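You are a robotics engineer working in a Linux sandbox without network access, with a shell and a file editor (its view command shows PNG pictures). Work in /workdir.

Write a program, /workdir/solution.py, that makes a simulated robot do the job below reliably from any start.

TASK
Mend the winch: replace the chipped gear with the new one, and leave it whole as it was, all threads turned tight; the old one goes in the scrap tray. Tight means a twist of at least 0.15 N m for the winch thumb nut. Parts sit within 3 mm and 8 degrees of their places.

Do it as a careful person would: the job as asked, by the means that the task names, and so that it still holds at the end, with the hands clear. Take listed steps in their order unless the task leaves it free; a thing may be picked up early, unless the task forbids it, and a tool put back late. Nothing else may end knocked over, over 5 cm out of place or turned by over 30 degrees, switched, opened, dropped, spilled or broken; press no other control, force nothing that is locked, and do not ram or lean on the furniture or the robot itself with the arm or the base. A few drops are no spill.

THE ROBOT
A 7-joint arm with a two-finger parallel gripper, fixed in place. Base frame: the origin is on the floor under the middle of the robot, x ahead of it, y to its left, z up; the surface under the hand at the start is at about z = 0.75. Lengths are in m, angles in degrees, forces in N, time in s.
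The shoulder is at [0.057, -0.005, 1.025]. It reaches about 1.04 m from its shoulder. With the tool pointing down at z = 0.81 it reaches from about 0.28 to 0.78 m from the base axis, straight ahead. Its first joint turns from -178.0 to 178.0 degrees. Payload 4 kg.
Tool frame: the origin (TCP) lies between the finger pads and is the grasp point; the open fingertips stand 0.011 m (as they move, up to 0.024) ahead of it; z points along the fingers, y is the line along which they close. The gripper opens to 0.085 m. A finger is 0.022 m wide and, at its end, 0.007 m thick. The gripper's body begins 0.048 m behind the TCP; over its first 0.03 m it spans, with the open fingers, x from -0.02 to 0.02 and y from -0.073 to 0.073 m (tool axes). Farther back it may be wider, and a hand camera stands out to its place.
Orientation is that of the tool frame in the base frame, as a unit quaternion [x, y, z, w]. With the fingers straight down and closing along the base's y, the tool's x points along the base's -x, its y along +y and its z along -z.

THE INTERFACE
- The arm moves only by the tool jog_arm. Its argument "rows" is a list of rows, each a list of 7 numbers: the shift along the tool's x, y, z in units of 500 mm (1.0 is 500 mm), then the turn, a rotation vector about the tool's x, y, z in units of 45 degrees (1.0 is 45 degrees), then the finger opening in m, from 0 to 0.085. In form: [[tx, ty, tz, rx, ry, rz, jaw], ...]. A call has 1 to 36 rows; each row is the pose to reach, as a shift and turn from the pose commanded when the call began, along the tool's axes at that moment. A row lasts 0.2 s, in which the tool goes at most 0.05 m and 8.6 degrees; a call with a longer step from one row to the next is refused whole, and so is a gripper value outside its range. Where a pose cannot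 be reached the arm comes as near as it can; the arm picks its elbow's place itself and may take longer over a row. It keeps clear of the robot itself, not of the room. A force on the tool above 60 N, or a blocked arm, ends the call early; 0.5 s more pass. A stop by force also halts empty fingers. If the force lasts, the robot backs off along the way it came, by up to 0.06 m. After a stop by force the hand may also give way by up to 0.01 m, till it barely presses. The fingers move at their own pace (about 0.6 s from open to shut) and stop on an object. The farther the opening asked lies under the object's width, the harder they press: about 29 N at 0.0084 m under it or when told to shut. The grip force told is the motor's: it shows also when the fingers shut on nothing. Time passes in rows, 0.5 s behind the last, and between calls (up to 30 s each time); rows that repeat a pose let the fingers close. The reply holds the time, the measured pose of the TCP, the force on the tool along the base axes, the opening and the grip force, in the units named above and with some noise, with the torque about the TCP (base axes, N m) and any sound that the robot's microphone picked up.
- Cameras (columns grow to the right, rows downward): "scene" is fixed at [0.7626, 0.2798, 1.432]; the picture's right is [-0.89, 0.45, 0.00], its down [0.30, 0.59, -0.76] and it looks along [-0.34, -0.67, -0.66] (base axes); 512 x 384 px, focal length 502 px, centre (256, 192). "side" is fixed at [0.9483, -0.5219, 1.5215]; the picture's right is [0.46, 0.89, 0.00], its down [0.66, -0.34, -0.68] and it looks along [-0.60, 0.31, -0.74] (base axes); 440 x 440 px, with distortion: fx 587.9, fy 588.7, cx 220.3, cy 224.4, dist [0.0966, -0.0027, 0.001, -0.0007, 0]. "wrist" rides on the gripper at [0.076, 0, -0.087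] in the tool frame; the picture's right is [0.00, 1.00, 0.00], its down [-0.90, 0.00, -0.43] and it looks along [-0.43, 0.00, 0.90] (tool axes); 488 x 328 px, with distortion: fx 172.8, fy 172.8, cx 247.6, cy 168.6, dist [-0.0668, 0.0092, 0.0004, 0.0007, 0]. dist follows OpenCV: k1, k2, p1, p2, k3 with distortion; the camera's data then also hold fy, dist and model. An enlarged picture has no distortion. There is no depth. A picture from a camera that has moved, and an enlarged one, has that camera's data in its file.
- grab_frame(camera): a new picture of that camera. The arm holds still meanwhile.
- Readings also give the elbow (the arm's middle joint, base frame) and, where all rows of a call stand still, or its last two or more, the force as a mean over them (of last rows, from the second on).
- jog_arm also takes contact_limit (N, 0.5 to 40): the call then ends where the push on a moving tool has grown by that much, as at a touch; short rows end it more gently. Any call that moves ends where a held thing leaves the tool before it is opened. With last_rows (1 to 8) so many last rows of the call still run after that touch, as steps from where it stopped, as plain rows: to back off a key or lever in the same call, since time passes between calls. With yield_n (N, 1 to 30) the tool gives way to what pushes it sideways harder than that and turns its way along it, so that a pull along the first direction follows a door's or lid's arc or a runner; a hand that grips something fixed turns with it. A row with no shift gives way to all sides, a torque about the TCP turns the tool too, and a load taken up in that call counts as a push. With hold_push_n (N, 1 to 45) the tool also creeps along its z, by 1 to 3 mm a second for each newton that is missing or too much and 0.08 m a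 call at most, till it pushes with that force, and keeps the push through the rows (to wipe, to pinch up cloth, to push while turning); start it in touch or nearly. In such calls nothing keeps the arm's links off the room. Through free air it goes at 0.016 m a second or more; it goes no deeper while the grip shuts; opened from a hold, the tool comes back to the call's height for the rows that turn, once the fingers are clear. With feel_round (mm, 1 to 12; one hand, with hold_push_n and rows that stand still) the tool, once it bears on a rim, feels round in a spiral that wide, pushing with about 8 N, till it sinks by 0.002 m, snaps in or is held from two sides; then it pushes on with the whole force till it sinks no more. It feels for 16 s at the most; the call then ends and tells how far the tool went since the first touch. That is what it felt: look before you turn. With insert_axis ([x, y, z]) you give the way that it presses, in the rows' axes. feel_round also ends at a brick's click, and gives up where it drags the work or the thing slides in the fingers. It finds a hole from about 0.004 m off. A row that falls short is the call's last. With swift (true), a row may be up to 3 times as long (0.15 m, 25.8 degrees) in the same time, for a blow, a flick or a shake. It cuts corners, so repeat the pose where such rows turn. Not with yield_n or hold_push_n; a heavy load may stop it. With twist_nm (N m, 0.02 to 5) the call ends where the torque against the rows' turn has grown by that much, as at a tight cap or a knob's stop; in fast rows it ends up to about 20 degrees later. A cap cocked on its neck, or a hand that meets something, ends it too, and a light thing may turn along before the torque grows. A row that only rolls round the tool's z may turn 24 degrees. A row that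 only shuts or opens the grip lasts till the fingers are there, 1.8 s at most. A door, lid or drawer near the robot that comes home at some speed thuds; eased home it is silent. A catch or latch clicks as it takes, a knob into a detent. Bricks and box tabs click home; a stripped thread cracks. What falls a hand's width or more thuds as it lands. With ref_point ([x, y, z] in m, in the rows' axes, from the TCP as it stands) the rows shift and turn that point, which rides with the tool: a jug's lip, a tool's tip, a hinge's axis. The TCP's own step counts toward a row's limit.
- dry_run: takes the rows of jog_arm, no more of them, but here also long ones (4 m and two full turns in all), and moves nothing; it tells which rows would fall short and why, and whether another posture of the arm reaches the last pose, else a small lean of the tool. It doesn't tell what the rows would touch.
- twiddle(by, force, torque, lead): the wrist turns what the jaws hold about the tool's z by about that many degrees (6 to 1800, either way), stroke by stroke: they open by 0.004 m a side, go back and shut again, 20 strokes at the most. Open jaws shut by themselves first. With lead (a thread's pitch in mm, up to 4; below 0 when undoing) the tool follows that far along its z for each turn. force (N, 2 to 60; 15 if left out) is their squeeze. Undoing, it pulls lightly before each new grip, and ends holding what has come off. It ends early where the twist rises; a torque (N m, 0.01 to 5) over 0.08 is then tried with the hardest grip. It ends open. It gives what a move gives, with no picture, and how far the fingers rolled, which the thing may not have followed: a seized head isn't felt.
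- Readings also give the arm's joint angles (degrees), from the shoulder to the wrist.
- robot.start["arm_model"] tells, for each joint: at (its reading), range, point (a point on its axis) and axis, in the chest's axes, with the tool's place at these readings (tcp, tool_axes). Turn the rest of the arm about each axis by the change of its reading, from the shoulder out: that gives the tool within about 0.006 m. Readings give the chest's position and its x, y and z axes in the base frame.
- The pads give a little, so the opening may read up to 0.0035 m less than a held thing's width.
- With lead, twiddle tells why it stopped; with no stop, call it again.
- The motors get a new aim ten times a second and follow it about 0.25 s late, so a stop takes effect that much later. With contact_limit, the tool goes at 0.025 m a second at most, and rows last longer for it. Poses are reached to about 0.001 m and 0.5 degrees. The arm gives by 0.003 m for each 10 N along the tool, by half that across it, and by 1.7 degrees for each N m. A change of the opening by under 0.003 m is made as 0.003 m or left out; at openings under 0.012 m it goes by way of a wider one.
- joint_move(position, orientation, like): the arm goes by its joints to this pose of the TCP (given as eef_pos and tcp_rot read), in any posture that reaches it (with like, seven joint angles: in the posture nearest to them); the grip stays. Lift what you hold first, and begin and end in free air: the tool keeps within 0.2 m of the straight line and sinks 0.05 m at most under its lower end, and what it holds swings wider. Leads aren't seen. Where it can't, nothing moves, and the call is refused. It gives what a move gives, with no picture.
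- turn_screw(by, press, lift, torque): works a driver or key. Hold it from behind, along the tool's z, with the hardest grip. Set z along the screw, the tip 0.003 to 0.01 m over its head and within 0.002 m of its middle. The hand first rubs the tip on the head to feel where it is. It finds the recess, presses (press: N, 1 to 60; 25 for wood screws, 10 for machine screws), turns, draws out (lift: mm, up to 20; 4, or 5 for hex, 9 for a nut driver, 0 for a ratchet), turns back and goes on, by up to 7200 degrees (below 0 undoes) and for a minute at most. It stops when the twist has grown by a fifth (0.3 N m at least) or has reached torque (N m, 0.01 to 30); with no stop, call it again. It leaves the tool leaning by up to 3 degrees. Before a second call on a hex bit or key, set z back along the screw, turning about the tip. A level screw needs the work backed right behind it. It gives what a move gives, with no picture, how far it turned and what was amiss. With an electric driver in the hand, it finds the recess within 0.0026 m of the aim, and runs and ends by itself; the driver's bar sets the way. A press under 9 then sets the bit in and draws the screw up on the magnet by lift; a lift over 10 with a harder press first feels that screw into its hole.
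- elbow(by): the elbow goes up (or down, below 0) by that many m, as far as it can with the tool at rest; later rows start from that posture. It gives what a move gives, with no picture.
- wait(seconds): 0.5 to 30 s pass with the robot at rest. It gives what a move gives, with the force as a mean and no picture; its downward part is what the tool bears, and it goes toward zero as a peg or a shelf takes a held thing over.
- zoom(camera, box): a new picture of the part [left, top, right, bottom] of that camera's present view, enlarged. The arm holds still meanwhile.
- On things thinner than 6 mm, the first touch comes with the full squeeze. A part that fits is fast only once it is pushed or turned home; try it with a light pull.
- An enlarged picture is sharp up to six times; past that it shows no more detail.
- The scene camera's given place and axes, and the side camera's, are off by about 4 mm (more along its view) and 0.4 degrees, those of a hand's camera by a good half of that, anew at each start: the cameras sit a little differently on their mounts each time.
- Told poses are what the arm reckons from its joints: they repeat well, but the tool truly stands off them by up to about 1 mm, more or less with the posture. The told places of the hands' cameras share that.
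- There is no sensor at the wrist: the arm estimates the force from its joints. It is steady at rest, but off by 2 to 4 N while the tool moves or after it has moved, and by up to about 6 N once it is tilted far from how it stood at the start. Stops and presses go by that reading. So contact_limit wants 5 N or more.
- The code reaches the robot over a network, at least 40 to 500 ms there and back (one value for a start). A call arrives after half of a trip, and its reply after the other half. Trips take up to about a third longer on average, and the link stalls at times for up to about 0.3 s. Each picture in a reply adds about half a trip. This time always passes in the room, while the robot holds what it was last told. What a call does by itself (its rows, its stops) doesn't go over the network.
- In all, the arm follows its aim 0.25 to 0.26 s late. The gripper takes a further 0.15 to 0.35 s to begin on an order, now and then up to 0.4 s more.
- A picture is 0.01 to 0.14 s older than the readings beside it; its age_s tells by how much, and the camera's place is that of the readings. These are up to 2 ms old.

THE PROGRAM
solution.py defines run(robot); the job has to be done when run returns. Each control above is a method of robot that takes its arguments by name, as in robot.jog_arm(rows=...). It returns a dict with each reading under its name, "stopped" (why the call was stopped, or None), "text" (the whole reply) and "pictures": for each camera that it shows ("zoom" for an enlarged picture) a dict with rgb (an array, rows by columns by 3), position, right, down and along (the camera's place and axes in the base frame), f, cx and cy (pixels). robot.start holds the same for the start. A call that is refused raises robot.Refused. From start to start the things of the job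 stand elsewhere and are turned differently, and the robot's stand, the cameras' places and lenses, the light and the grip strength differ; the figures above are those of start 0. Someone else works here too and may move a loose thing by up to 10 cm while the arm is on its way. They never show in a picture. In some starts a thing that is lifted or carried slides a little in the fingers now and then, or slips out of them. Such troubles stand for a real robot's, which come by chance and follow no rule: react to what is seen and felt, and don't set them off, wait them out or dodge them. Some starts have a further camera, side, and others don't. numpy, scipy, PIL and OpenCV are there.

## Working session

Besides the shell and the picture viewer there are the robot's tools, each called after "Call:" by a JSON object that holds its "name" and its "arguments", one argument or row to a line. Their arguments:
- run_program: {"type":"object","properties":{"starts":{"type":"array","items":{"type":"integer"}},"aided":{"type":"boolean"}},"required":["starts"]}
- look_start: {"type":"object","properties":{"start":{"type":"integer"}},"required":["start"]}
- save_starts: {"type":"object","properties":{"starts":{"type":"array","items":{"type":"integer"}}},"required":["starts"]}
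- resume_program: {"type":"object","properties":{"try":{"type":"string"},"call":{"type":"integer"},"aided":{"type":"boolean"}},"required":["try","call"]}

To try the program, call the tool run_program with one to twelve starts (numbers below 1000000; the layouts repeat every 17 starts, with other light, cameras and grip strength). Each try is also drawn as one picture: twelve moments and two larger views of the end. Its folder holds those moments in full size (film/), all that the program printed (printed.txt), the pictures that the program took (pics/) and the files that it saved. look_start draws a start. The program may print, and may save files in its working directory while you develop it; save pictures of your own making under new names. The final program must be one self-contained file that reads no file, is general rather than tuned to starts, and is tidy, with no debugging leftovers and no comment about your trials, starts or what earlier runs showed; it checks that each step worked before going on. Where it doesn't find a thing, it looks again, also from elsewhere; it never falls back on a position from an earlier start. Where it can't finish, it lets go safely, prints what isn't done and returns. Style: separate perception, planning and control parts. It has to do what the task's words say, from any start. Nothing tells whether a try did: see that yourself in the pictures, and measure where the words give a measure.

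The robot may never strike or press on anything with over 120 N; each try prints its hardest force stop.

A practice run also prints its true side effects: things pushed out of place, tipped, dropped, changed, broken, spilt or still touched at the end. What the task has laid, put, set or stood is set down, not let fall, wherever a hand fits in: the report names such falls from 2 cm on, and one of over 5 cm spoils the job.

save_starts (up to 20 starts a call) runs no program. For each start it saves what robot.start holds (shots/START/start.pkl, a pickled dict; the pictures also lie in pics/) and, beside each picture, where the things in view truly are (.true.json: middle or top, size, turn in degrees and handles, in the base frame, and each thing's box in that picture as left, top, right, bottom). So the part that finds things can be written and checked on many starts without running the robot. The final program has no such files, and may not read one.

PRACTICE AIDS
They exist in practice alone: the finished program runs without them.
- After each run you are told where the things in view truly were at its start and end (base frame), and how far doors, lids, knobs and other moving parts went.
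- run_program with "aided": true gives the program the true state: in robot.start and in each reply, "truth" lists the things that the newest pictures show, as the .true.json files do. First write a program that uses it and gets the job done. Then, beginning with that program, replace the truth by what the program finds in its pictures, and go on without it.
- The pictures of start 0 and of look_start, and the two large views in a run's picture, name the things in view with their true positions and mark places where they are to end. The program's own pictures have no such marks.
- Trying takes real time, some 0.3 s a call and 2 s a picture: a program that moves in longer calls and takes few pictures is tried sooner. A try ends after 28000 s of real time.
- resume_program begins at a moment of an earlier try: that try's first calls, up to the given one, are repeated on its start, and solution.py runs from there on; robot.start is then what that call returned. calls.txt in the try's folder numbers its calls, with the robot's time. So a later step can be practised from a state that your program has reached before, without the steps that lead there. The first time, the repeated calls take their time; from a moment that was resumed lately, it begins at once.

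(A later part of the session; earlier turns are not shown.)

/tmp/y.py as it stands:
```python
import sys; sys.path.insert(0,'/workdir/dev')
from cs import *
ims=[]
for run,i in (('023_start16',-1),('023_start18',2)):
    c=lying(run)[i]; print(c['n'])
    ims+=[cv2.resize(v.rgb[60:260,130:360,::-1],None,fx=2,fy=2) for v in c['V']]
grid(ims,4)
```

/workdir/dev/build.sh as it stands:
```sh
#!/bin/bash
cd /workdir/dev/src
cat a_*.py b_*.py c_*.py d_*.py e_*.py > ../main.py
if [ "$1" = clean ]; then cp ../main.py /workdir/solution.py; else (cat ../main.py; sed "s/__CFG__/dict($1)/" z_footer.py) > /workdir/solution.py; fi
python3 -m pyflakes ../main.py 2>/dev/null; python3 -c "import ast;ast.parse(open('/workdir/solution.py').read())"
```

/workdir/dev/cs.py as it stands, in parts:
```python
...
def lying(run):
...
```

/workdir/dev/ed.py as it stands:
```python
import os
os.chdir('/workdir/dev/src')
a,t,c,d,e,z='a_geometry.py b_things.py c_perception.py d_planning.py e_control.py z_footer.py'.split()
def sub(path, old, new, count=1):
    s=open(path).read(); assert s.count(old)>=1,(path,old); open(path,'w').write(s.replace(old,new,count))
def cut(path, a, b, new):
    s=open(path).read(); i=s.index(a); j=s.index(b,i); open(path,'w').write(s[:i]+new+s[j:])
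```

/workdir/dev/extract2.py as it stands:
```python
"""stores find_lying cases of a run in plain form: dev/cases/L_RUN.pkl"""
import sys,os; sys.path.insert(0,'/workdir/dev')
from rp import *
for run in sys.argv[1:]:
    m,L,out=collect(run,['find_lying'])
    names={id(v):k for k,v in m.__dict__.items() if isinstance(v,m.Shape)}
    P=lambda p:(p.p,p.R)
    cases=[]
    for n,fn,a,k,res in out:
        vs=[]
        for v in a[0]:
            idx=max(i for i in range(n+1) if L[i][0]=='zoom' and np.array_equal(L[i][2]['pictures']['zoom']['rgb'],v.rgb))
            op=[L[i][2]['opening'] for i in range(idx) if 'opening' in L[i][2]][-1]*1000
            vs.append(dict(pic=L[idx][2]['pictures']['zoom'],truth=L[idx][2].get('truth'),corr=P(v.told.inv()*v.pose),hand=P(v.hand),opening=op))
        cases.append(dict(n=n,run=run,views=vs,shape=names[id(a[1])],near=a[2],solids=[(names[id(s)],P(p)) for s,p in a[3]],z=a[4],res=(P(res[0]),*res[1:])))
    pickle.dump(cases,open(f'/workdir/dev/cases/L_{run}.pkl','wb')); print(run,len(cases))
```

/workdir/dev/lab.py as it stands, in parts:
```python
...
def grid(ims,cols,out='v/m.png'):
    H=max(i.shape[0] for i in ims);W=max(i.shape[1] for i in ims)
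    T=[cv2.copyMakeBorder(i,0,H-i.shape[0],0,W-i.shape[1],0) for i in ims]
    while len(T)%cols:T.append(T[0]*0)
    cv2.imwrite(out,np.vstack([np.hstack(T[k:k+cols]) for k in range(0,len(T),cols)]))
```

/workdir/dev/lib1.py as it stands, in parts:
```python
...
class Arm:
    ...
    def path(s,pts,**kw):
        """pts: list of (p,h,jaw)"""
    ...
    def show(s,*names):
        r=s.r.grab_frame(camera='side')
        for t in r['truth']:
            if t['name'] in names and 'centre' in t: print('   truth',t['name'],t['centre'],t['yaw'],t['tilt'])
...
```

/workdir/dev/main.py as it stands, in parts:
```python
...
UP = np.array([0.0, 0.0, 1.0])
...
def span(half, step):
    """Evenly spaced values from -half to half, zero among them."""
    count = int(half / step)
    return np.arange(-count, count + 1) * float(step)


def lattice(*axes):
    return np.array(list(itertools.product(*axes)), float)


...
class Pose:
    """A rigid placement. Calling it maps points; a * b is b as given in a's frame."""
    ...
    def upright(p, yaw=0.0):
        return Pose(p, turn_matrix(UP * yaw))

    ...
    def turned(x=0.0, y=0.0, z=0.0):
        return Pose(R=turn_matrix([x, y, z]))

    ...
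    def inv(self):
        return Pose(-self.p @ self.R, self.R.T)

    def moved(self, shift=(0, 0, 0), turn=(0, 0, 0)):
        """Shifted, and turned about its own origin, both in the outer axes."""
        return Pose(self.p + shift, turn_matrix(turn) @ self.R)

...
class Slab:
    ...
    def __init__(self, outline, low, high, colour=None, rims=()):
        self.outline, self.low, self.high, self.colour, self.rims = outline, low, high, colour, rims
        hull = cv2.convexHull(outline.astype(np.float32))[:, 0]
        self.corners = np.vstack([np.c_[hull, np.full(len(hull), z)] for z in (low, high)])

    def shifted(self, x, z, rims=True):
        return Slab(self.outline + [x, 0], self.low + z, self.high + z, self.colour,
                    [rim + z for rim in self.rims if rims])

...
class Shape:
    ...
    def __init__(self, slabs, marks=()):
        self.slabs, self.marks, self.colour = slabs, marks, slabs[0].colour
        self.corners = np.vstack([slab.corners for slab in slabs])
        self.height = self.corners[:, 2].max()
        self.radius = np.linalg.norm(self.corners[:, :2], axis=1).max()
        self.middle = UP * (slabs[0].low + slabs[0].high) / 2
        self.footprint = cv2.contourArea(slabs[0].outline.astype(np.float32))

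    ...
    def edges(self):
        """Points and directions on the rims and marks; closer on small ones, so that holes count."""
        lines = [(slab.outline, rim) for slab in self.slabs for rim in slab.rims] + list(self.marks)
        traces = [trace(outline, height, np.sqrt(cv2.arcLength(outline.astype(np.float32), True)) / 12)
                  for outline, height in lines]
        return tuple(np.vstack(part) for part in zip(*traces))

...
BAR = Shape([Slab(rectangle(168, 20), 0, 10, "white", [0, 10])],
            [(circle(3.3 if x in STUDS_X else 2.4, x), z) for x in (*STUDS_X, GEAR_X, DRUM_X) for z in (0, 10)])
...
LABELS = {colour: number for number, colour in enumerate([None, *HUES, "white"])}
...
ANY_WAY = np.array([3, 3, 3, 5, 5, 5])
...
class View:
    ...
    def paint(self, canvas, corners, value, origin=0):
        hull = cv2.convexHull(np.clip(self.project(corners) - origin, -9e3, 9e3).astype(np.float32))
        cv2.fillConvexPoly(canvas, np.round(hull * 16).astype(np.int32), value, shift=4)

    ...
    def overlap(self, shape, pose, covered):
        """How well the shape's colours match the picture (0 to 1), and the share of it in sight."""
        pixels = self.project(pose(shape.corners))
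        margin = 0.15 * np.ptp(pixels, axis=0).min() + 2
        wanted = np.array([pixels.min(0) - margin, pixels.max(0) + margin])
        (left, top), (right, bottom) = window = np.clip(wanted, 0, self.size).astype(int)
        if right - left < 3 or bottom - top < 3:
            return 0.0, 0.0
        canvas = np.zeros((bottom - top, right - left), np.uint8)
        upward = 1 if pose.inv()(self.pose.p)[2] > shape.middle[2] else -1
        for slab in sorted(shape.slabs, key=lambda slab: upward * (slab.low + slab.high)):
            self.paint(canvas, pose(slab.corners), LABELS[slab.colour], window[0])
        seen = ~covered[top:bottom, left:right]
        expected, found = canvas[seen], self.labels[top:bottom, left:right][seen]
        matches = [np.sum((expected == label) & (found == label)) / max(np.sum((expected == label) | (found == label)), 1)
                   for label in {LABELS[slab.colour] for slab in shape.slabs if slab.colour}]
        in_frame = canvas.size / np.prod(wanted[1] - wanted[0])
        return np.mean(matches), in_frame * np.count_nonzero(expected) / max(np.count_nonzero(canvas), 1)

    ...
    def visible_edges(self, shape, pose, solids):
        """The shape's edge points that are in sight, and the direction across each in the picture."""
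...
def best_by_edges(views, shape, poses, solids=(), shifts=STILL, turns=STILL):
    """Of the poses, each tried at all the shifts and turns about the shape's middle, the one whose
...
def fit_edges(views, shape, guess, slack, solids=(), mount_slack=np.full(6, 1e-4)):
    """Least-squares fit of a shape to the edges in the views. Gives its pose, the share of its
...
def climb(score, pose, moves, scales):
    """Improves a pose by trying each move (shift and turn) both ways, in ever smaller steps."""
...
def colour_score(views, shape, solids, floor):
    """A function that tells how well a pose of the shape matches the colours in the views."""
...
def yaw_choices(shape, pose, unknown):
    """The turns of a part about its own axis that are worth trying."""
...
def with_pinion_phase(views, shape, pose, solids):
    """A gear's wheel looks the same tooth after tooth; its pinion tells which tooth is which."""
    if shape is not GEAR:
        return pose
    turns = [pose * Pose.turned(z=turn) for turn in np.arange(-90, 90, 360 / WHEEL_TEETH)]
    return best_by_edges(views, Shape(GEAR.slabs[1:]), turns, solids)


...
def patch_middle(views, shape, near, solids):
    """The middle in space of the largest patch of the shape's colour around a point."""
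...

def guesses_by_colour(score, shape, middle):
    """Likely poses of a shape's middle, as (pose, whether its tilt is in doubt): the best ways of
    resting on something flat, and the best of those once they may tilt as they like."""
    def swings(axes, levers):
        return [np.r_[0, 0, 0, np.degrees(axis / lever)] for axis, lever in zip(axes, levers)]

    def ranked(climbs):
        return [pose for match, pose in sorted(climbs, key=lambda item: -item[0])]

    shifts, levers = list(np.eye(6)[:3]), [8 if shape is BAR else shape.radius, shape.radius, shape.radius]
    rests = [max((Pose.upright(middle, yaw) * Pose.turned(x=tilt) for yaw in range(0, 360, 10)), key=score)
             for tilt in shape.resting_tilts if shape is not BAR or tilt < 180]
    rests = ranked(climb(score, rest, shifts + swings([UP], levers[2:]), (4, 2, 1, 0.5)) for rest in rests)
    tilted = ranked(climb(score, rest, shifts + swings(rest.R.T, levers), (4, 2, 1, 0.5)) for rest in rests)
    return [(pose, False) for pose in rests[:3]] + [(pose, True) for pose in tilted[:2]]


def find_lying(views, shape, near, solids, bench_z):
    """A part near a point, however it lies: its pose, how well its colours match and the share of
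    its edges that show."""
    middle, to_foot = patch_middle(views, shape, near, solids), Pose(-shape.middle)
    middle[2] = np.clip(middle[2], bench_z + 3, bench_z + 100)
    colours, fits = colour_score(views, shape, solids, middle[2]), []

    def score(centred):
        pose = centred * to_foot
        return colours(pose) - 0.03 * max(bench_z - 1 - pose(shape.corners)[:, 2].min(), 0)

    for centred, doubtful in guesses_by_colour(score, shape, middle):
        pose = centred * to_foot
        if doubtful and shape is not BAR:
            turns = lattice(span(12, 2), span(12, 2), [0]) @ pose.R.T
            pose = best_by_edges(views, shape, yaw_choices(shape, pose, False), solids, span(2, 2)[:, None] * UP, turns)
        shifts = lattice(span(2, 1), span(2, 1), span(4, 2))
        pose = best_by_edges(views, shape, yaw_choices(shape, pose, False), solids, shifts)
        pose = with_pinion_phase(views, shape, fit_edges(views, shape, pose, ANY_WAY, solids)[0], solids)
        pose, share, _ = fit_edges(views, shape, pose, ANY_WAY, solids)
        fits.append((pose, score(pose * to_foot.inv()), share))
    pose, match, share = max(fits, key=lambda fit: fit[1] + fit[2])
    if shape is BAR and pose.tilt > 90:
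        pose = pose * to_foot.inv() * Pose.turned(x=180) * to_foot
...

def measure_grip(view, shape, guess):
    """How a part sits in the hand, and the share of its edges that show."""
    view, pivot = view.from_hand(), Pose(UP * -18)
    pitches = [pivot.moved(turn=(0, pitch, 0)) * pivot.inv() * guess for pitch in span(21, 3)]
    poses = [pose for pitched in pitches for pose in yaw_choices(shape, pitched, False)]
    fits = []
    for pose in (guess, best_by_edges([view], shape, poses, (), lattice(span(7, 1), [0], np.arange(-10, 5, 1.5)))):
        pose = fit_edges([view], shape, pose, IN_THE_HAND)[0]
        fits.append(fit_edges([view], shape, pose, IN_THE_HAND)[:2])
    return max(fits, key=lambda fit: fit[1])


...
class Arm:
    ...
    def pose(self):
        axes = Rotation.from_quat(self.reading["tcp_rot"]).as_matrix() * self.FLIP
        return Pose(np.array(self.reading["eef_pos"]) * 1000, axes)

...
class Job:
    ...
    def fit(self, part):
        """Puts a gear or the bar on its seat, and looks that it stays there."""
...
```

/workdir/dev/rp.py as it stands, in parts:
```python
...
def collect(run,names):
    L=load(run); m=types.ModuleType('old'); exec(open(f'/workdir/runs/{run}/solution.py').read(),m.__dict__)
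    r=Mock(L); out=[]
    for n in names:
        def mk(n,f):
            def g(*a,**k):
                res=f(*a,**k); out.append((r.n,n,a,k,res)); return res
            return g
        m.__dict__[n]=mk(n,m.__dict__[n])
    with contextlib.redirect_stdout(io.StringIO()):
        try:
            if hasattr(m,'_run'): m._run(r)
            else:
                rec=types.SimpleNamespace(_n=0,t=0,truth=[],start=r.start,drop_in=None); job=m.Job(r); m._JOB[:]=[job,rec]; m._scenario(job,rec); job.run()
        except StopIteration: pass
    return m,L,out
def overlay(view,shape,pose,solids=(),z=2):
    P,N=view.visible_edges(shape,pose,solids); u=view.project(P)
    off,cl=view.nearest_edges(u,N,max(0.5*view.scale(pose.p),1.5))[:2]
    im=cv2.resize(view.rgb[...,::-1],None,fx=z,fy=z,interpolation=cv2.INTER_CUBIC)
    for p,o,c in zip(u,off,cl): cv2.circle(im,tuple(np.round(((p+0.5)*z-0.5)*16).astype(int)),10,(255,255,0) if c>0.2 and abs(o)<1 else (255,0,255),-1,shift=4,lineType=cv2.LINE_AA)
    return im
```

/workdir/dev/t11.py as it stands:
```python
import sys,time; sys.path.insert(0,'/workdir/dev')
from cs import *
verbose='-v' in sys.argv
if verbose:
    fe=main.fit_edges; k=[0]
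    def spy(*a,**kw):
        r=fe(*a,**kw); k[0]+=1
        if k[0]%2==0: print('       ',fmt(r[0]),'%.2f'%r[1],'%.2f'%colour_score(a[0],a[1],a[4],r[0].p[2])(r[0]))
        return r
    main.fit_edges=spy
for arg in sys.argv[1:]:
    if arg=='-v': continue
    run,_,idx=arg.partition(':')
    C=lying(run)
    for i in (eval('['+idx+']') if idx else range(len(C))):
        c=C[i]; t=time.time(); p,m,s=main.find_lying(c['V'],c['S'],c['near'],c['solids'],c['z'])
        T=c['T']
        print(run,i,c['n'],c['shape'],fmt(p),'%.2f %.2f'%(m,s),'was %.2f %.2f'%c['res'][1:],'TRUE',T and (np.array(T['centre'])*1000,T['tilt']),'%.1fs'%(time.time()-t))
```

View /workdir/v/m.png

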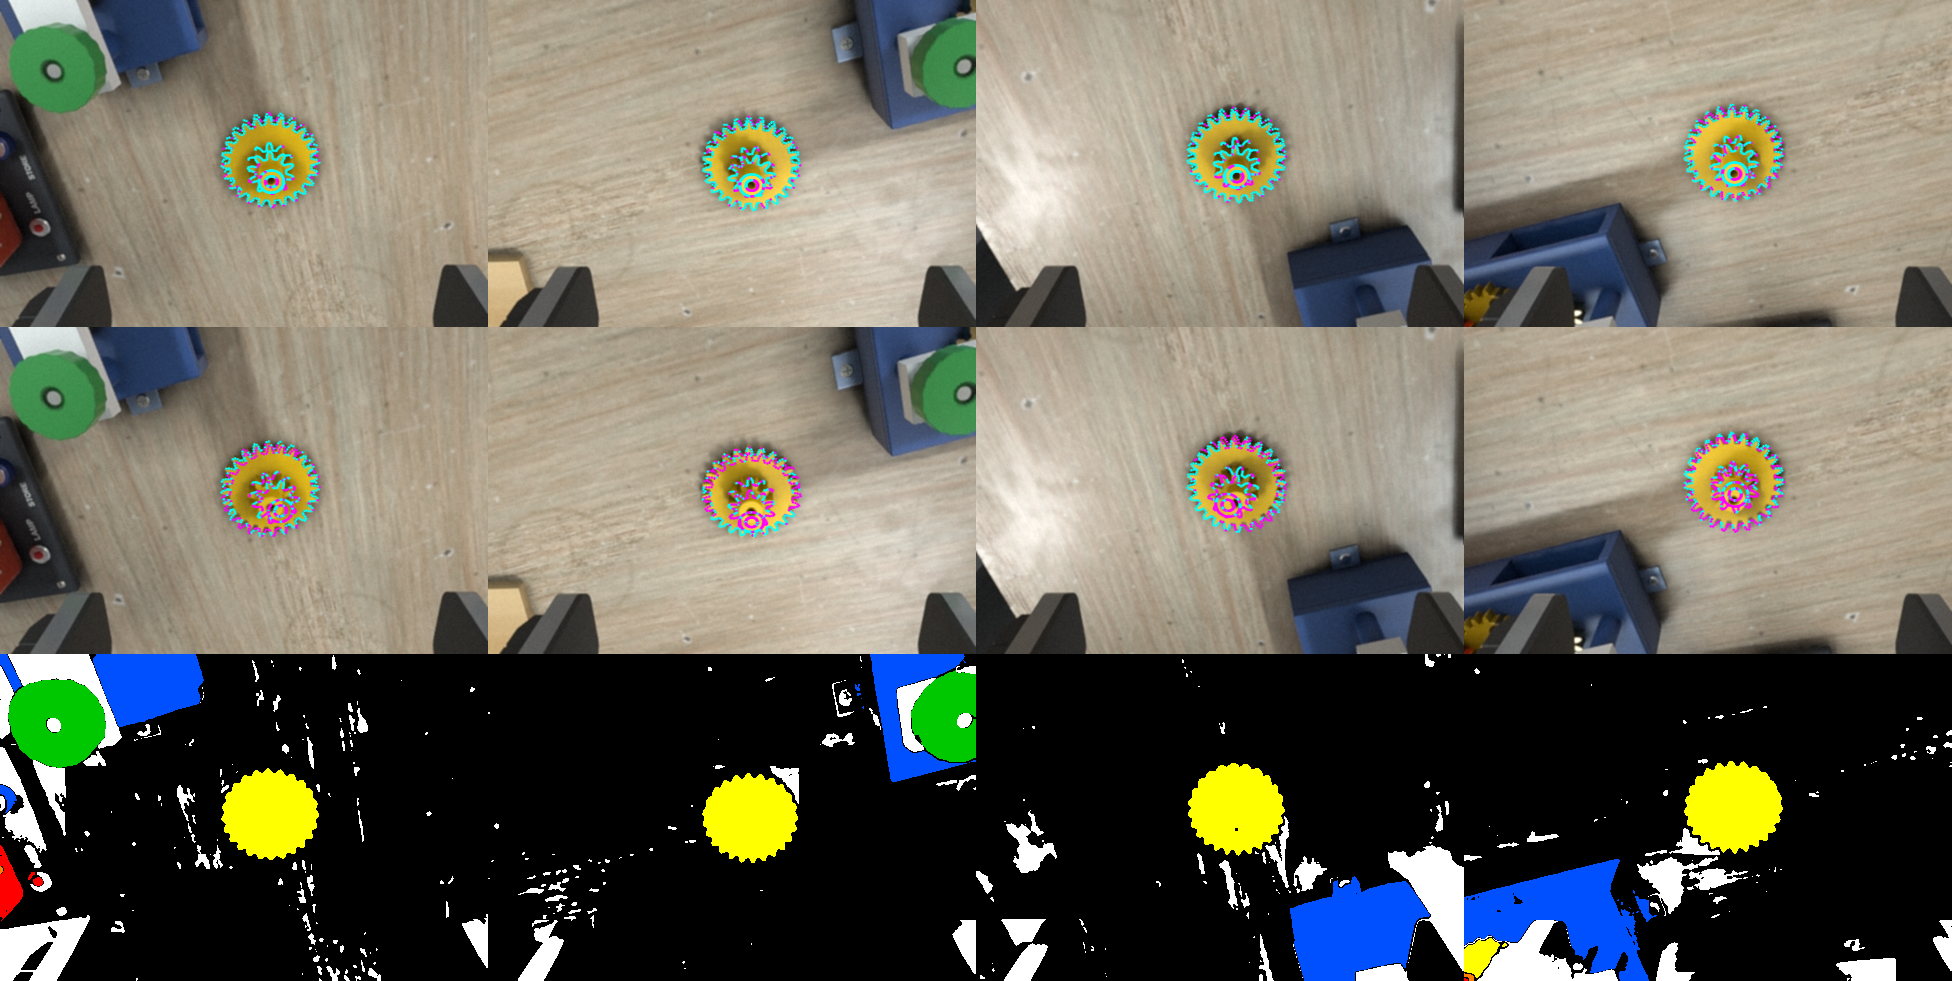

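```bash
cd /workdir && cat /tmp/a.txt /tmp/b.txt; ls dev/cases; grep -n "injected" -B3 -A3 runs/023_start16/full.txt | head -20 | cut -c1-200
```

```text
Traceback (most recent call last):
  File "/workdir/dev/extract2.py", line 5, in <module>
    m,L,out=collect(run,['find_lying'])
            ~~~~~~~^^^^^^^^^^^^^^^^^^^^
  File "/workdir/dev/rp.py", line 33, in collect
    rec=types.SimpleNamespace(_n=0,t=0,truth=[],start=r.start,drop_in=None); job=m.Job(r); m._JOB[:]=[job,rec]; m._scenario(job,rec); job.run()
                                                                                                                                      ~~~~~~~^^
  File "<string>", line 1374, in run
  File "<string>", line 1693, in my_attempt
  File "<string>", line 1391, in attempt
  File "<string>", line 1268, in survey
  File "<string>", line 1224, in look_round
  File "<string>", line 1138, in go
  File "<string>", line 1133, in _glide
  File "<string>", line 1119, in _jog
  File "/workdir/dev/rp.py", line 17, in call
    assert s.L[s.n][0]==name,(s.n,name,s.L[s.n][0])
           ^^^^^^^^^^^^^^^^^
AssertionError: (79, 'jog_arm', 'zoom')
022_start15 49
016_start14.pkl
016_start3.pkl
019_start0.pkl
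019_start10.pkl
019_start11.pkl
019_start2.pkl
019_start5.pkl
019_start8.pkl
019_start9.pkl
L_021_start12.pkl
L_021_start13.pkl
L_022_start13.pkl
L_022_start15.pkl
L_023_start18.pkl
17-   43/87s plan_grasp first thumb nut -> Grasp(<[ 364.1 -645.3  852.5] yaw -0.0 lean [0. 0.]> 26 True) (0.0s)
18-   72/205s nudge  -> 4.40 (0.0s)
19-   72/205s plan_parking  -> <[ 362.2 -565.3  776.5] yaw 89.8 lean [0. 0.]> (0.2s)
20:   ! injected drop at [69.85 79.72 23.5 ]
21-   76/214s press  -> -2.54 (0.0s)
22-   79/218s pinpoint NUT -> <[ 362.2 -565.7  749.7] yaw -2.8 lean [ 0. -0.]> 0.86 (0.1s)
23-Done: take off the first thumb nut
--
33-   122/349s pinpoint BAR -> <[ 292.1 -645.4  815.7] yaw -0.1 lean [0. 0.]> 1.00 (0.2s)
34-   122/349s plan_grasp bridge bar -> Grasp(<[ 292.1 -645.4  841.4] yaw -0.0 lean [0. 0.]> 20 True) (0.0s)
35-   132/361s plan_parking  -> <[ 422.2 -585.3  775.1] yaw 90.2 lean [0. 0.]> (0.2s)
36:   ! injected drop at [130.05  59.42  60.5 ]
37-Trouble while trying to take off the bridge bar: the part has slipped out of the fingers
38-   152/396s find_lying BAR near [ 420. -587.  762.] TRUE [ 421. -586.  755.] t0 y-88.0 -> <[ 422.1 -586.5  750.1] yaw 92.2 lean [-0.7 -0. ]> 0.74 0.99 (4.1s)
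39-Done: take off the bridge bar
--
48-   171/428s pinpoint GEAR -> <[ 303.8 -645.1  785.7] yaw -0.0 lean [0. 0.]> 0.87 (0.3s)
49-   171/428s plan_grasp chipped gear -> Grasp(<[ 303.8 -645.1  830. ] yaw -0.0 lean [0. 0.]> 12 True) (0.0s)
50-   180/442s find_tray  -> 0.83 <[ 113.9 -613.9  749.7] yaw 28.0 lean [0. 0.]> (0.0s)
51:   ! injected drop at [-177.95   30.52   80.  ]
```

```bash
cd /workdir && python3 - <<'E'
s=open('dev/rp.py').read()
i=s.index("        try:\n            if hasattr(m,'_run')"); j=s.index("        except StopIteration")
s=s[:i]+"        try:\n            import os,tempfile; old=os.getcwd(); os.chdir(tempfile.mkdtemp()); (m._run if hasattr(m,'_run') else m.run)(r); os.chdir(old)\n"+s[j:]
open('dev/rp.py','w').write(s)
E
python3 dev/extract2.py 023_start16; python3 dev/t11.py -v 023_start16:-1 023_start18:2,3,7,15; python3 /tmp/y.py
```

```text
023_start16 8
        <[ 304.2 -645.5  786.5] yaw -29.1 tilt 0.1> 0.89 0.84
        <[ 304.2 -645.5  793.2] yaw 121.0 tilt 179.9> 0.90 0.84
        <[ 304.1 -647.8  788.9] yaw 122.3 tilt 129.9> 0.40 0.74
        <[ 304.2 -645.4  793.2] yaw -53.6 tilt 180.0> 0.89 0.84
        <[ 304.1 -645.5  791.8] yaw -29.7 tilt 175.4> 0.64 0.85
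023_start16 -1 336 GEAR <[ 304.2 -645.5  793.2] yaw 121.0 tilt 179.9> 0.84 0.90 was 0.84 0.90 TRUE (array([ 304., -645.,  800.]), 0) 6.8s
        <[  94.7 -645.9  756.1] yaw 31.9 tilt 2.0> 0.45 0.74
        <[  89.5 -648.5  773. ] yaw 43.4 tilt 131.8> 0.38 0.74
        <[  92.7 -647.3  773.4] yaw -21.5 tilt 178.5> 0.39 0.68
        <[  94.  -648.9  755.1] yaw 130.8 tilt 14.3> 0.40 0.73
        <[  90.5 -647.3  772.7] yaw 97.5 tilt 149.2> 0.50 0.74
023_start18 2 198 GEAR <[  94.7 -645.9  756.1] yaw 31.9 tilt 2.0> 0.74 0.45 was 0.74 0.45 TRUE (array([  89., -646.,  778.]), 24) 7.6s
        <[ -29.  -879.8  778.4] yaw 87.2 tilt 131.3> 0.29 0.23
        <[ -30.7 -864.5  781.4] yaw 52.3 tilt 90.7> 0.30 0.20
        <[ -27.9 -881.9  757. ] yaw 43.3 tilt 0.5> 0.26 0.20
        <[ -28.6 -883.6  772.1] yaw -111.0 tilt 120.4> 0.34 0.23
        <[ -29.3 -883.1  757.3] yaw 11.9 tilt 30.0> 0.25 0.21
023_start18 3 206 GEAR <[ -29.  -879.8  778.4] yaw 87.2 tilt 131.3> 0.23 0.29 was 0.23 0.29 TRUE (array([  89., -646.,  778.]), 24) 6.8s
        <[ -25.7 -881.3  777.4] yaw 168.7 tilt 130.3> 0.31 0.23
        <[ -34.  -865.5  773.3] yaw 73.7 tilt 90.2> 0.27 0.19
        <[ -35.5 -876.9  774.4] yaw 152.2 tilt 177.7> 0.32 0.18
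        <[ -26.3 -882.3  774.4] yaw -136.3 tilt 122.4> 0.32 0.22
        <[ -30.4 -873.5  776.1] yaw -92.0 tilt 71.9> 0.28 0.18
023_start18 7 278 GEAR <[ -25.7 -881.3  777.4] yaw 168.7 tilt 130.3> 0.23 0.31 was 0.23 0.31 TRUE (array([  89., -646.,  778.]), 24) 6.5s
        <[  74.2 -526.7  773.8] yaw 12.0 tilt 131.6> 0.72 0.88
        <[  70.2 -530.8  764.9] yaw 123.7 tilt 1.0> 0.24 0.70
        <[  74.2 -526.7  773.9] yaw -136.6 tilt 178.8> 0.39 0.69
        <[  74.2 -526.7  773.8] yaw 12.1 tilt 131.6> 0.72 0.88
        <[  74.2 -526.7  773.8] yaw -138.2 tilt 131.5> 0.72 0.88
023_start18 15 434 GEAR <[  74.2 -526.7  773.8] yaw 12.0 tilt 131.6> 0.88 0.72 was 0.88 0.72 TRUE (array([  65., -531.,  764.]), 132) 7.8s
336
198
```

View /workdir/v/m.png

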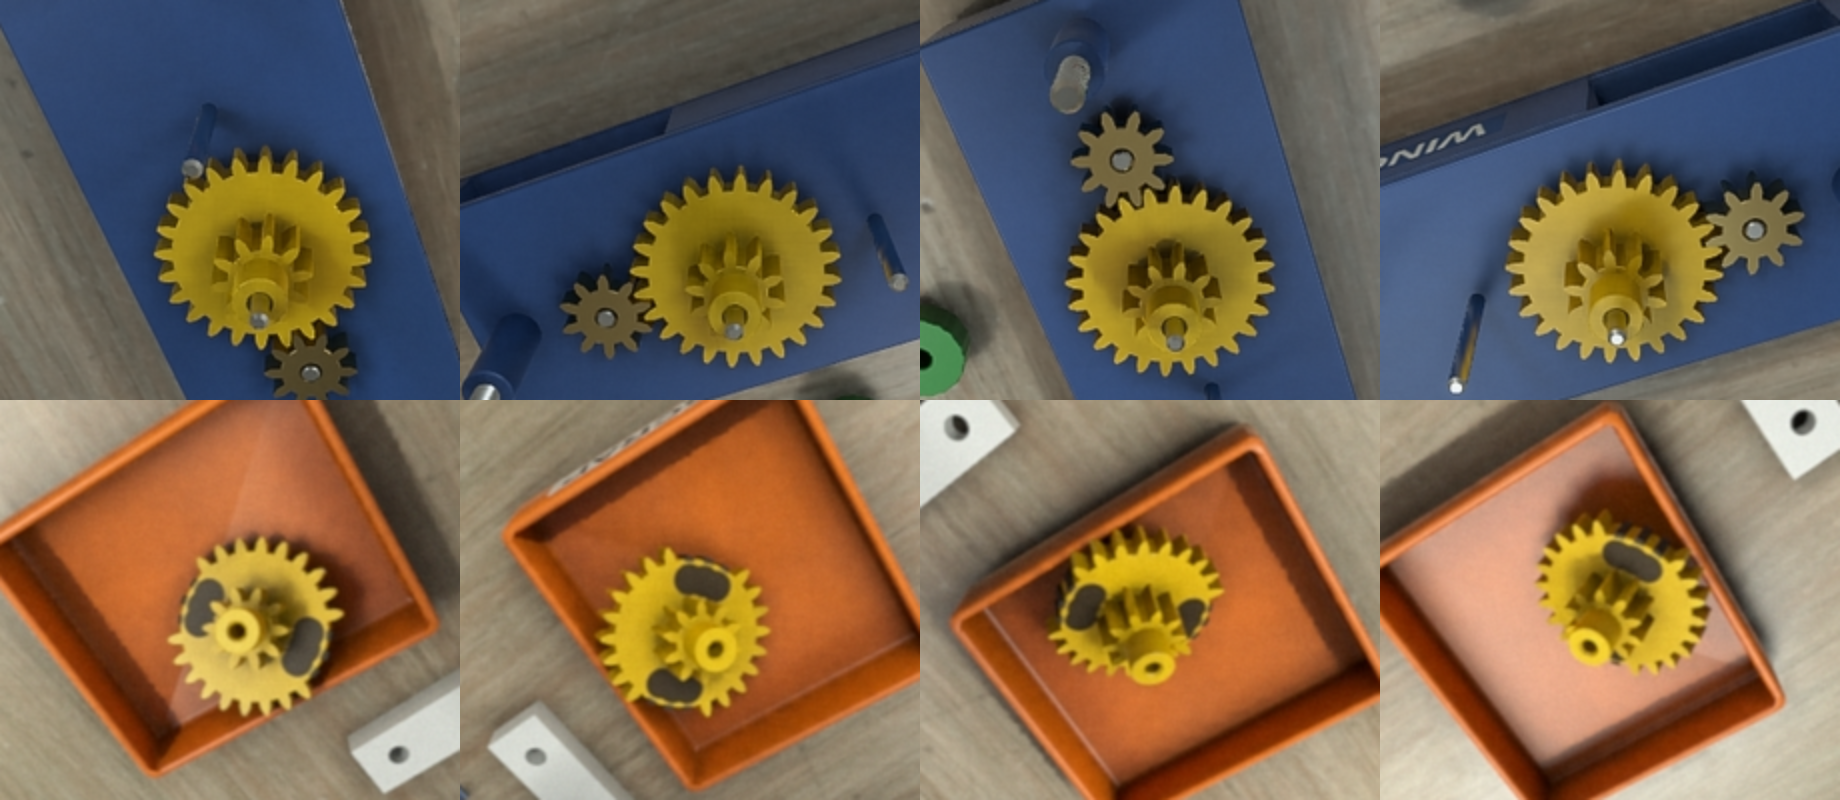

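```bash
cd /workdir && cat > /tmp/x.py <<'E'
import sys,time; sys.path.insert(0,'/workdir/dev')
from cs import *
from scipy.optimize import minimize
c=lying('023_start18')[2]; V,S,sol=c['V'],c['S'],c['solids']
mid=patch_middle(V,S,c['near'],sol); print(mid)
col=colour_score(V,S,sol,mid[2]); tf=Pose(-S.middle)
sc=lambda p:col(p*tf)
t=time.time(); [sc(Pose(mid)) for _ in range(100)]; print((time.time()-t)*10,'ms')
for yaw in range(0,360,60):
  for tilt in (25,155):
    g=Pose.upright(mid,yaw)*Pose.turned(x=tilt)
    mv=list(np.eye(6)[:3])+[np.r_[0,0,0,np.degrees(a/26)] for a in g.R.T[:2]]
    m,p=climb(sc,g,mv,(4,2,1,0.5))
    f=lambda x:-sc(g.moved(x[:3],np.degrees(x[3:]@g.R.T[:2]/26)))
    r=minimize(f,np.zeros(5),method='Nelder-Mead',options=dict(initial_simplex=np.vstack([np.zeros(5),5*np.eye(5)]),xatol=0.3,fatol=0.002)); x=r.x; q=g.moved(x[:3],np.degrees(x[3:]@g.R.T[:2]/26))
    print(yaw,tilt,'%.3f'%m,p.p,p.R[:,2],'| %.3f'%-r.fun,q.p,q.R[:,2],r.nfev)
E
python3 /tmp/x.py
```

```text
[  92.91 -647.26  767.37]
0.9016299247741699 ms
0 25 0.786 [  95.91 -646.26  764.87] [0.05 0.36 0.93] | 0.782 [  95.12 -648.12  764.84] [-0.27 -0.2   0.94] 134
0 155 0.787 [  96.41 -646.26  764.37] [-0.08 -0.26 -0.96] | 0.786 [  96.08 -645.96  764.96] [ 0.01 -0.33 -0.94] 77
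60 25 0.784 [  96.41 -646.76  764.87] [0.11 0.2  0.97] | 0.787 [  96.18 -646.14  764.69] [0.02 0.35 0.94] 100
60 155 0.789 [  92.41 -647.26  769.37] [ 0.64 -0.02 -0.77] | 0.785 [  93.67 -646.36  768.11] [ 0.47 -0.18 -0.86] 72
120 25 0.786 [  95.91 -646.26  764.87] [0.03 0.32 0.95] | 0.786 [  96.18 -646.36  764.74] [0.06 0.31 0.95] 80
120 155 0.788 [  92.91 -647.26  770.37] [ 0.61  0.01 -0.79] | 0.786 [  94.43 -648.25  766.39] [ 0.35  0.25 -0.9 ] 68
180 25 0.783 [  96.41 -646.26  763.87] [0.13 0.2  0.97] | 0.786 [  95.69 -646.28  764.77] [-0.04  0.37  0.93] 68
180 155 0.785 [  94.41 -648.26  766.37] [ 0.39  0.23 -0.89] | 0.779 [  95.14 -647.96  765.25] [ 0.16  0.22 -0.96] 73
240 25 0.797 [  92.91 -647.26  766.87] [-0.65  0.01  0.76] | 0.796 [  94.3  -646.89  766.65] [-0.52  0.05  0.85] 88
240 155 0.786 [  96.41 -646.26  765.37] [-0.04 -0.3  -0.95] | 0.788 [  92.88 -647.84  767.59] [ 0.6   0.08 -0.8 ] 125
300 25 0.798 [  93.41 -647.26  766.37] [-0.63 -0.02  0.78] | 0.794 [  93.42 -647.43  768.36] [-0.61 -0.16  0.77] 89
300 155 0.786 [  95.91 -646.26  765.37] [-0.06 -0.29 -0.95] | 0.787 [  96.45 -646.32  764.25] [-0.09 -0.26 -0.96] 97
```

```bash
cd /workdir && python3 - <<'E'
exec(open('/workdir/dev/ed.py').read())
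sub(a,'''        self.corners = np.vstack([np.c_[hull, np.full(len(hull), z)] for z in (low, high)])
''','''        self.corners = np.vstack([np.c_[hull, np.full(len(hull), z)] for z in (low, high)])
        self.area = cv2.contourArea(outline.astype(np.float32))
        gaps = 1 - np.sqrt(self.area / cv2.contourArea(hull))
        self.bulk = self.corners - 0.7 * gaps * (self.corners - self.corners.mean(0)) * [1, 1, 0]
''')
sub(a,'cv2.contourArea(slabs[0].outline.astype(np.float32))','slabs[0].area')
sub(c,'self.paint(canvas, pose(slab.corners), LABELS[slab.colour], window[0])','self.paint(canvas, pose(slab.bulk), LABELS[slab.colour], window[0])')
E
dev/build.sh; python3 /tmp/x.py; sed -i "s/c=lying('023_start18')\[2\]/c=lying('021_start13')[0]/" /tmp/x.py;  python3 /tmp/x.py
```

```text
[  92.91 -647.26  767.37]
0.8537960052490234 ms
0 25 0.831 [  93.91 -646.76  767.87] [-0.48  0.04  0.88] | 0.832 [  93.82 -646.89  767.99] [-0.5  -0.    0.87] 117
0 155 0.826 [  92.91 -647.26  768.37] [ 0.52  0.01 -0.85] | 0.815 [  93.96 -645.97  768.9 ] [ 0.37 -0.13 -0.92] 111
60 25 0.829 [  92.91 -647.26  768.37] [-0.56 -0.04  0.83] | 0.811 [  94.68 -646.55  767.25] [-0.04  0.22  0.97] 128
60 155 0.825 [  92.91 -647.26  769.37] [ 0.5   0.06 -0.86] | 0.826 [  92.72 -647.11  769.26] [ 0.5  -0.01 -0.87] 80
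120 25 0.830 [  93.91 -647.26  768.37] [-0.51 -0.01  0.86] | 0.830 [  94.14 -646.84  768.26] [-0.49  0.03  0.87] 137
120 155 0.826 [  92.91 -647.26  769.37] [ 0.49 -0.   -0.87] | 0.827 [  92.82 -646.92  769.21] [ 0.5  -0.01 -0.87] 94
180 25 0.832 [  93.41 -646.76  768.37] [-0.53  0.03  0.85] | 0.831 [  93.79 -646.84  767.1 ] [-0.46  0.    0.89] 107
180 155 0.825 [  92.91 -647.26  769.37] [ 0.48 -0.02 -0.88] | 0.823 [  93.15 -646.85  768.82] [ 0.44 -0.09 -0.89] 91
240 25 0.831 [  93.41 -646.76  768.37] [-0.51  0.03  0.86] | 0.831 [  93.74 -647.02  767.45] [-0.49  0.03  0.87] 74
240 155 0.826 [  92.91 -647.26  769.37] [ 0.52 -0.   -0.86] | 0.823 [  92.67 -647.53  768.69] [ 0.48  0.12 -0.87] 110
300 25 0.832 [  93.91 -646.76  767.87] [-0.46  0.04  0.89] | 0.834 [  93.56 -646.99  767.67] [-0.5  -0.    0.87] 88
300 155 0.827 [  92.91 -647.26  768.87] [ 0.53 -0.01 -0.85] | 0.815 [  94.2  -646.65  768.3 ] [ 0.35 -0.21 -0.91] 126
[ 345.2  -595.9   751.48]
0.8581399917602539 ms
0 25 0.936 [ 345.2  -595.9   752.48] [-0.07  0.03  1.  ] | 0.936 [ 345.32 -596.04  753.1 ] [-0.   -0.04  1.  ] 101
0 155 0.936 [ 345.2  -595.9   753.48] [-0.07  0.03 -1.  ] | 0.936 [ 345.33 -595.8   753.22] [-0.04 -0.05 -1.  ] 96
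60 25 0.936 [ 345.2  -595.9   752.48] [-0.02 -0.07  1.  ] | 0.936 [ 345.3  -595.97  753.43] [ 0.01 -0.01  1.  ] 89
60 155 0.937 [ 345.2  -595.9   752.48] [-0.02 -0.07 -1.  ] | 0.937 [ 345.35 -595.84  752.8 ] [-0.02 -0.05 -1.  ] 84
120 25 0.936 [ 345.2  -595.9   753.48] [ 0.08 -0.04  1.  ] | 0.936 [ 345.41 -595.92  752.94] [0.04 0.03 1.  ] 94
120 155 0.937 [ 345.2  -595.9   752.98] [ 0.03 -0.06 -1.  ] | 0.936 [ 345.19 -595.82  752.78] [ 0.04 -0.06 -1.  ] 91
180 25 0.936 [ 345.2  -595.9   753.48] [ 0.07 -0.03  1.  ] | 0.936 [ 345.45 -596.07  753.42] [0.04 0.01 1.  ] 102
180 155 0.936 [ 345.2  -595.9   752.48] [ 0.07 -0.03 -1.  ] | 0.937 [ 345.26 -595.97  752.91] [ 0.04  0.   -1.  ] 110
240 25 0.937 [ 345.2  -595.9   752.48] [0.02 0.07 1.  ] | 0.936 [ 345.4  -595.81  752.9 ] [0.02 0.02 1.  ] 107
240 155 0.936 [ 345.2  -595.9   752.48] [ 0.02  0.07 -1.  ] | 0.936 [ 345.35 -595.99  753.03] [-0.02  0.06 -1.  ] 89
300 25 0.937 [ 345.2  -595.9   752.98] [-0.03  0.06  1.  ] | 0.936 [ 345.26 -595.92  752.94] [-0.05 -0.01  1.  ] 127
300 155 0.936 [ 345.2  -595.9   753.48] [-0.08  0.04 -1.  ] | 0.936 [ 345.32 -595.95  752.89] [-0.04 -0.01 -1.  ] 85
```

```bash
cd /workdir && python3 - <<'E'
exec(open('/workdir/dev/ed.py').read())
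cut(c,'def guesses_by_colour(','def measure_grip(','''def guesses_by_colour(score, shape, middle):
    """Likely poses of a shape's middle, as (pose, whether its tilt is in doubt): the best ways of
    resting on something flat, and the best pose at any tilt, either way up."""
    def improved(poses, free):
        levers, climbs = [8 if shape is BAR else shape.radius, shape.radius, shape.radius], []
        for pose in poses:
            axes = zip(pose.R.T, levers) if free else [(UP, shape.radius)]
            moves = [*np.eye(6)[:3], *(np.r_[0, 0, 0, np.degrees(axis / lever)] for axis, lever in axes)]
            climbs.append(climb(score, pose, moves, (4, 2, 1, 0.5)))
        return [pose for match, pose in sorted(climbs, key=lambda item: -item[0])]

    rests = improved([max((Pose.upright(middle, yaw) * Pose.turned(x=tilt) for yaw in range(0, 360, 10)), key=score)
                      for tilt in shape.resting_tilts], False)
    tilted = improved(rests, True)[0]
    tilted = [tilted, *improved([tilted * Pose.turned(x=180)], True)]
    return [(pose, False) for pose in rests[:3]] + [(pose, True) for pose in tilted]


def find_lying(views, shape, near, solids, bench_z):
    """A part near a point, however it lies: its pose, how well its colours match and the share of
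    its edges that show. Of two poses that fit alike, the one that explains more edges wins."""
    middle, to_foot = patch_middle(views, shape, near, solids), Pose(-shape.middle)
    middle[2] = np.clip(middle[2], bench_z + 3, bench_z + 100)
    colours, fits = colour_score(views, shape, solids, middle[2]), []

    def score(centred):
        pose = centred * to_foot
        return colours(pose) - 0.03 * max(bench_z - 1 - pose(shape.corners)[:, 2].min(), 0)

    for centred, doubtful in guesses_by_colour(score, shape, middle):
        pose = centred * to_foot
        if doubtful and shape is not BAR:
            turns = lattice(span(12, 2), span(12, 2), [0]) @ pose.R.T
            pose = best_by_edges(views, shape, yaw_choices(shape, pose, False), solids, span(2, 2)[:, None] * UP, turns)
        shifts = lattice(span(2, 1), span(2, 1), span(4, 2))
        pose = best_by_edges(views, shape, yaw_choices(shape, pose, False), solids, shifts)
        pose = with_pinion_phase(views, shape, fit_edges(views, shape, pose, ANY_WAY, solids)[0], solids)
        pose, share, _ = fit_edges(views, shape, pose, ANY_WAY, solids)
        match = score(pose * to_foot.inv())
        shown = np.mean([len(view.visible_edges(shape, pose, solids)[0]) for view in views]) / len(shape.edges[0])
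        fits.append((match + 2 * shown * (share - 0.4), pose, match, share))
    pose, match, share = max(fits, key=lambda fit: fit[0])[1:]
    if shape is BAR and pose.tilt > 90:
        pose = pose * to_foot.inv() * Pose.turned(x=180) * to_foot
    return pose, match, share


''')
E
dev/build.sh; python3 dev/t11.py -v 023_start16:-1 023_start18:2,6,14 > /tmp/a.txt & python3 dev/t11.py 022_start13 > /tmp/b.txt; wait; cat /tmp/a.txt /tmp/b.txt | sed 's/array//'
```

```text
        <[ 304.2 -645.5  786.5] yaw -29.1 tilt 0.1> 0.90 0.90
        <[ 304.2 -645.5  793.2] yaw 135.5 tilt 179.9> 0.90 0.90
        <[ 303.2 -645.5  787.3] yaw 93.6 tilt 131.9> 0.36 0.74
        <[ 304.2 -645.4  793.2] yaw 124.6 tilt 179.9> 0.90 0.90
        <[ 304.2 -645.5  786.5] yaw 150.9 tilt 0.1> 0.88 0.90
023_start16 -1 336 GEAR <[ 304.2 -645.5  786.5] yaw -29.1 tilt 0.1> 0.90 0.90 was 0.84 0.90 TRUE (([ 304., -645.,  800.]), 0) 7.9s
        <[  94.7 -645.4  757. ] yaw 33.8 tilt 0.8> 0.43 0.76
        <[  89.9 -647.4  772.5] yaw 86.6 tilt 131.1> 0.41 0.75
        <[  91.6 -647.7  773.4] yaw -53.0 tilt 178.2> 0.40 0.75
        <[  94.3 -647.3  764.4] yaw -17.9 tilt 23.7> 0.81 0.83
        <[  91.6 -647.1  770.6] yaw 21.1 tilt 156.1> 0.75 0.80
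023_start18 2 198 GEAR <[  94.3 -647.3  764.4] yaw -17.9 tilt 23.7> 0.83 0.81 was 0.74 0.45 TRUE (([  89., -646.,  778.]), 24) 8.3s
        <[  93.5 -646.1  761.3] yaw 29.9 tilt 1.5> 0.41 0.78
        <[  90.  -646.4  775.7] yaw -1.4 tilt 132.2> 0.37 0.73
        <[  91.9 -647.1  773.8] yaw -108.0 tilt 177.9> 0.38 0.75
        <[  94.  -647.5  765. ] yaw -18.0 tilt 23.8> 0.79 0.82
        <[  90.8 -646.9  772.3] yaw 118.8 tilt 150.5> 0.53 0.80
023_start18 6 270 GEAR <[  94.  -647.5  765. ] yaw -18.0 tilt 23.8> 0.82 0.79 was 0.75 0.47 TRUE (([  89., -646.,  778.]), 24) 8.3s
        <[  95.  -647.3  763.3] yaw 126.0 tilt 2.4> 0.39 0.80
        <[  89.4 -647.4  773.6] yaw 30.5 tilt 131.2> 0.40 0.74
        <[  91.6 -647.1  773.9] yaw -114.1 tilt 175.7> 0.40 0.75
        <[  94.1 -647.4  764.6] yaw -17.9 tilt 23.8> 0.76 0.83
        <[  90.8 -646.8  772.2] yaw 108.1 tilt 152.8> 0.57 0.80
023_start18 14 414 GEAR <[  94.1 -647.4  764.6] yaw -17.9 tilt 23.8> 0.83 0.76 was 0.56 0.70 TRUE (([  89., -646.,  778.]), 24) 8.2s
022_start13 0 40 GEAR <[ 345.1 -595.8  749.9] yaw 24.6 tilt 0.3> 0.94 0.76 was 0.88 0.77 TRUE (([ 344., -597.,  764.]), 0) 8.3s
022_start13 1 147 BAR <[  56.1 -570.4  759.3] yaw -49.0 tilt 89.8> 0.67 0.79 was 0.67 0.79 TRUE (([  46., -568.,  760.]), 90) 4.3s
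022_start13 2 170 BAR <[ -78.7 -593.   748.7] yaw 17.6 tilt 1.6> 0.89 0.89 was 0.89 0.89 TRUE (([ -80., -593.,  755.]), 0) 4.4s
022_start13 3 244 GEAR <[ 355.4 -559.5  773. ] yaw -123.7 tilt 132.0> 0.93 0.66 was 0.90 0.66 TRUE (([ 344., -560.,  764.]), 132) 8.1s
022_start13 4 269 GEAR <[ 485.1 -694.   749.7] yaw 23.3 tilt 0.2> 0.94 0.72 was 0.90 0.72 TRUE (([ 485., -695.,  764.]), 0) 7.7s
022_start13 5 360 GEAR <[ 414.2 -597.   749.7] yaw 95.5 tilt 0.4> 0.93 0.63 was 0.88 0.63 TRUE (([ 414., -598.,  764.]), 0) 8.1s
022_start13 6 386 DRUM <[ -76.3 -534.7  778.8] yaw 59.1 tilt 179.8> 0.93 0.80 was 0.88 0.80 TRUE (([ -77., -535.,  764.]), 180) 7.5s
022_start13 7 406 DRUM <[ -86.  -521.2  778.4] yaw 138.7 tilt 179.8> 0.93 0.81 was 0.88 0.82 TRUE (([ -87., -522.,  764.]), 180) 7.7s
022_start13 8 428 DRUM <[  -2.3 -561.3  750. ] yaw -149.0 tilt 3.5> 0.91 0.74 was 0.86 0.74 TRUE (([  -2., -562.,  765.]), 4) 7.8s
022_start13 9 439 DRUM <[  -2.5 -561.6  750. ] yaw -79.7 tilt 3.8> 0.91 0.78 was 0.86 0.78 TRUE (([  -2., -562.,  765.]), 4) 7.8s
022_start13 10 473 BAR <[ -83.8 -559.3  749.1] yaw -72.8 tilt 0.6> 0.85 0.72 was 0.86 0.72 TRUE (([ -85., -560.,  755.]), 180) 4.6s
022_start13 11 495 BAR <[-152.4 -646.   752.6] yaw 47.0 tilt 17.2> 0.84 0.65 was 0.84 0.65 TRUE (([-155., -646.,  755.]), 180) 4.4s
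022_start13 12 511 BAR <[-154.1 -645.1  749.2] yaw -133.0 tilt 2.5> 0.86 0.70 was 0.86 0.70 TRUE (([-155., -646.,  755.]), 180) 4.5s
022_start13 13 535 NUT <[ 344.1 -517.7  762.4] yaw 58.8 tilt 89.8> 0.81 0.54 was 0.81 0.53 TRUE (([ 336., -519.,  763.]), 90) 3.2s
```

```bash
cd /workdir && python3 dev/t11.py -v 022_start13:11,12,13,2 | sed 's/array//'; cat > /tmp/y.py <<'E'
import sys; sys.path.insert(0,'/workdir/dev')
from cs import *
ims=[]
for run,i in (('022_start13',11),('022_start13',12)):
    c=lying(run)[i]; print(c['n'])
    ims+=[overlay(v,c['S'],c['pose'],c['solids'],1) for v in c['V']]
grid(ims,4)
E
python3 /tmp/y.py
```

```text
        <[-162.1 -654.1  749.2] yaw -133.0 tilt 0.7> 0.65 0.76
        <[-162.2 -654.   759.2] yaw -83.5 tilt 179.3> 0.65 0.76
        <[-162.1 -643.1  749.8] yaw 47.0 tilt 71.2> 0.54 0.69
        <[-154.5 -644.   762.2] yaw 46.8 tilt 162.8> 0.65 0.84
        <[-152.5 -646.1  751.9] yaw 47.0 tilt 14.8> 0.62 0.84
022_start13 11 495 BAR <[-152.4 -646.   752.6] yaw 47.0 tilt 17.2> 0.84 0.65 was 0.84 0.65 TRUE (([-155., -646.,  755.]), 180) 4.2s
        <[-154.1 -645.1  749.2] yaw -133.0 tilt 2.5> 0.70 0.86
        <[-153.8 -645.4  759.2] yaw -134.9 tilt 177.5> 0.69 0.86
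        <[-151.  -653.7  749.5] yaw -133.0 tilt 71.8> 0.47 0.68
        <[-151.8 -646.6  763.7] yaw -133.1 tilt 153.8> 0.52 0.85
        <[-155.1 -643.6  754.7] yaw -133.0 tilt 26.2> 0.52 0.85
022_start13 12 511 BAR <[-154.1 -645.1  749.2] yaw -133.0 tilt 2.5> 0.86 0.70 was 0.86 0.70 TRUE (([-155., -646.,  755.]), 180) 4.2s
        <[ 344.  -517.8  762.6] yaw -88.2 tilt 89.2> 0.53 0.81
        <[ 332.9 -517.2  752.6] yaw 88.1 tilt 29.4> 0.27 0.59
        <[ 333.3 -517.   749.3] yaw -1.4 tilt 6.8> 0.28 0.56
        <[ 326.4 -517.6  762.7] yaw 104.0 tilt 90.9> 0.45 0.81
        <[ 344.1 -517.7  762.4] yaw 58.8 tilt 89.8> 0.54 0.81
022_start13 13 535 NUT <[ 344.1 -517.7  762.4] yaw 58.8 tilt 89.8> 0.81 0.54 was 0.81 0.53 TRUE (([ 336., -519.,  763.]), 90) 3.0s
        <[ -78.7 -593.   748.7] yaw 17.6 tilt 1.6> 0.89 0.89
        <[ -78.8 -592.7  758.7] yaw 30.6 tilt 178.4> 0.89 0.90
        <[ -78.3 -594.   750.5] yaw -162.5 tilt 106.0> 0.51 0.70
        <[ -78.8 -592.7  758.7] yaw 30.8 tilt 178.4> 0.89 0.90
        <[ -78.7 -593.   748.7] yaw 17.6 tilt 1.6> 0.89 0.89
022_start13 2 170 BAR <[ -78.7 -593.   748.7] yaw 17.6 tilt 1.6> 0.89 0.89 was 0.89 0.89 TRUE (([ -80., -593.,  755.]), 0) 4.4s
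495
511
```

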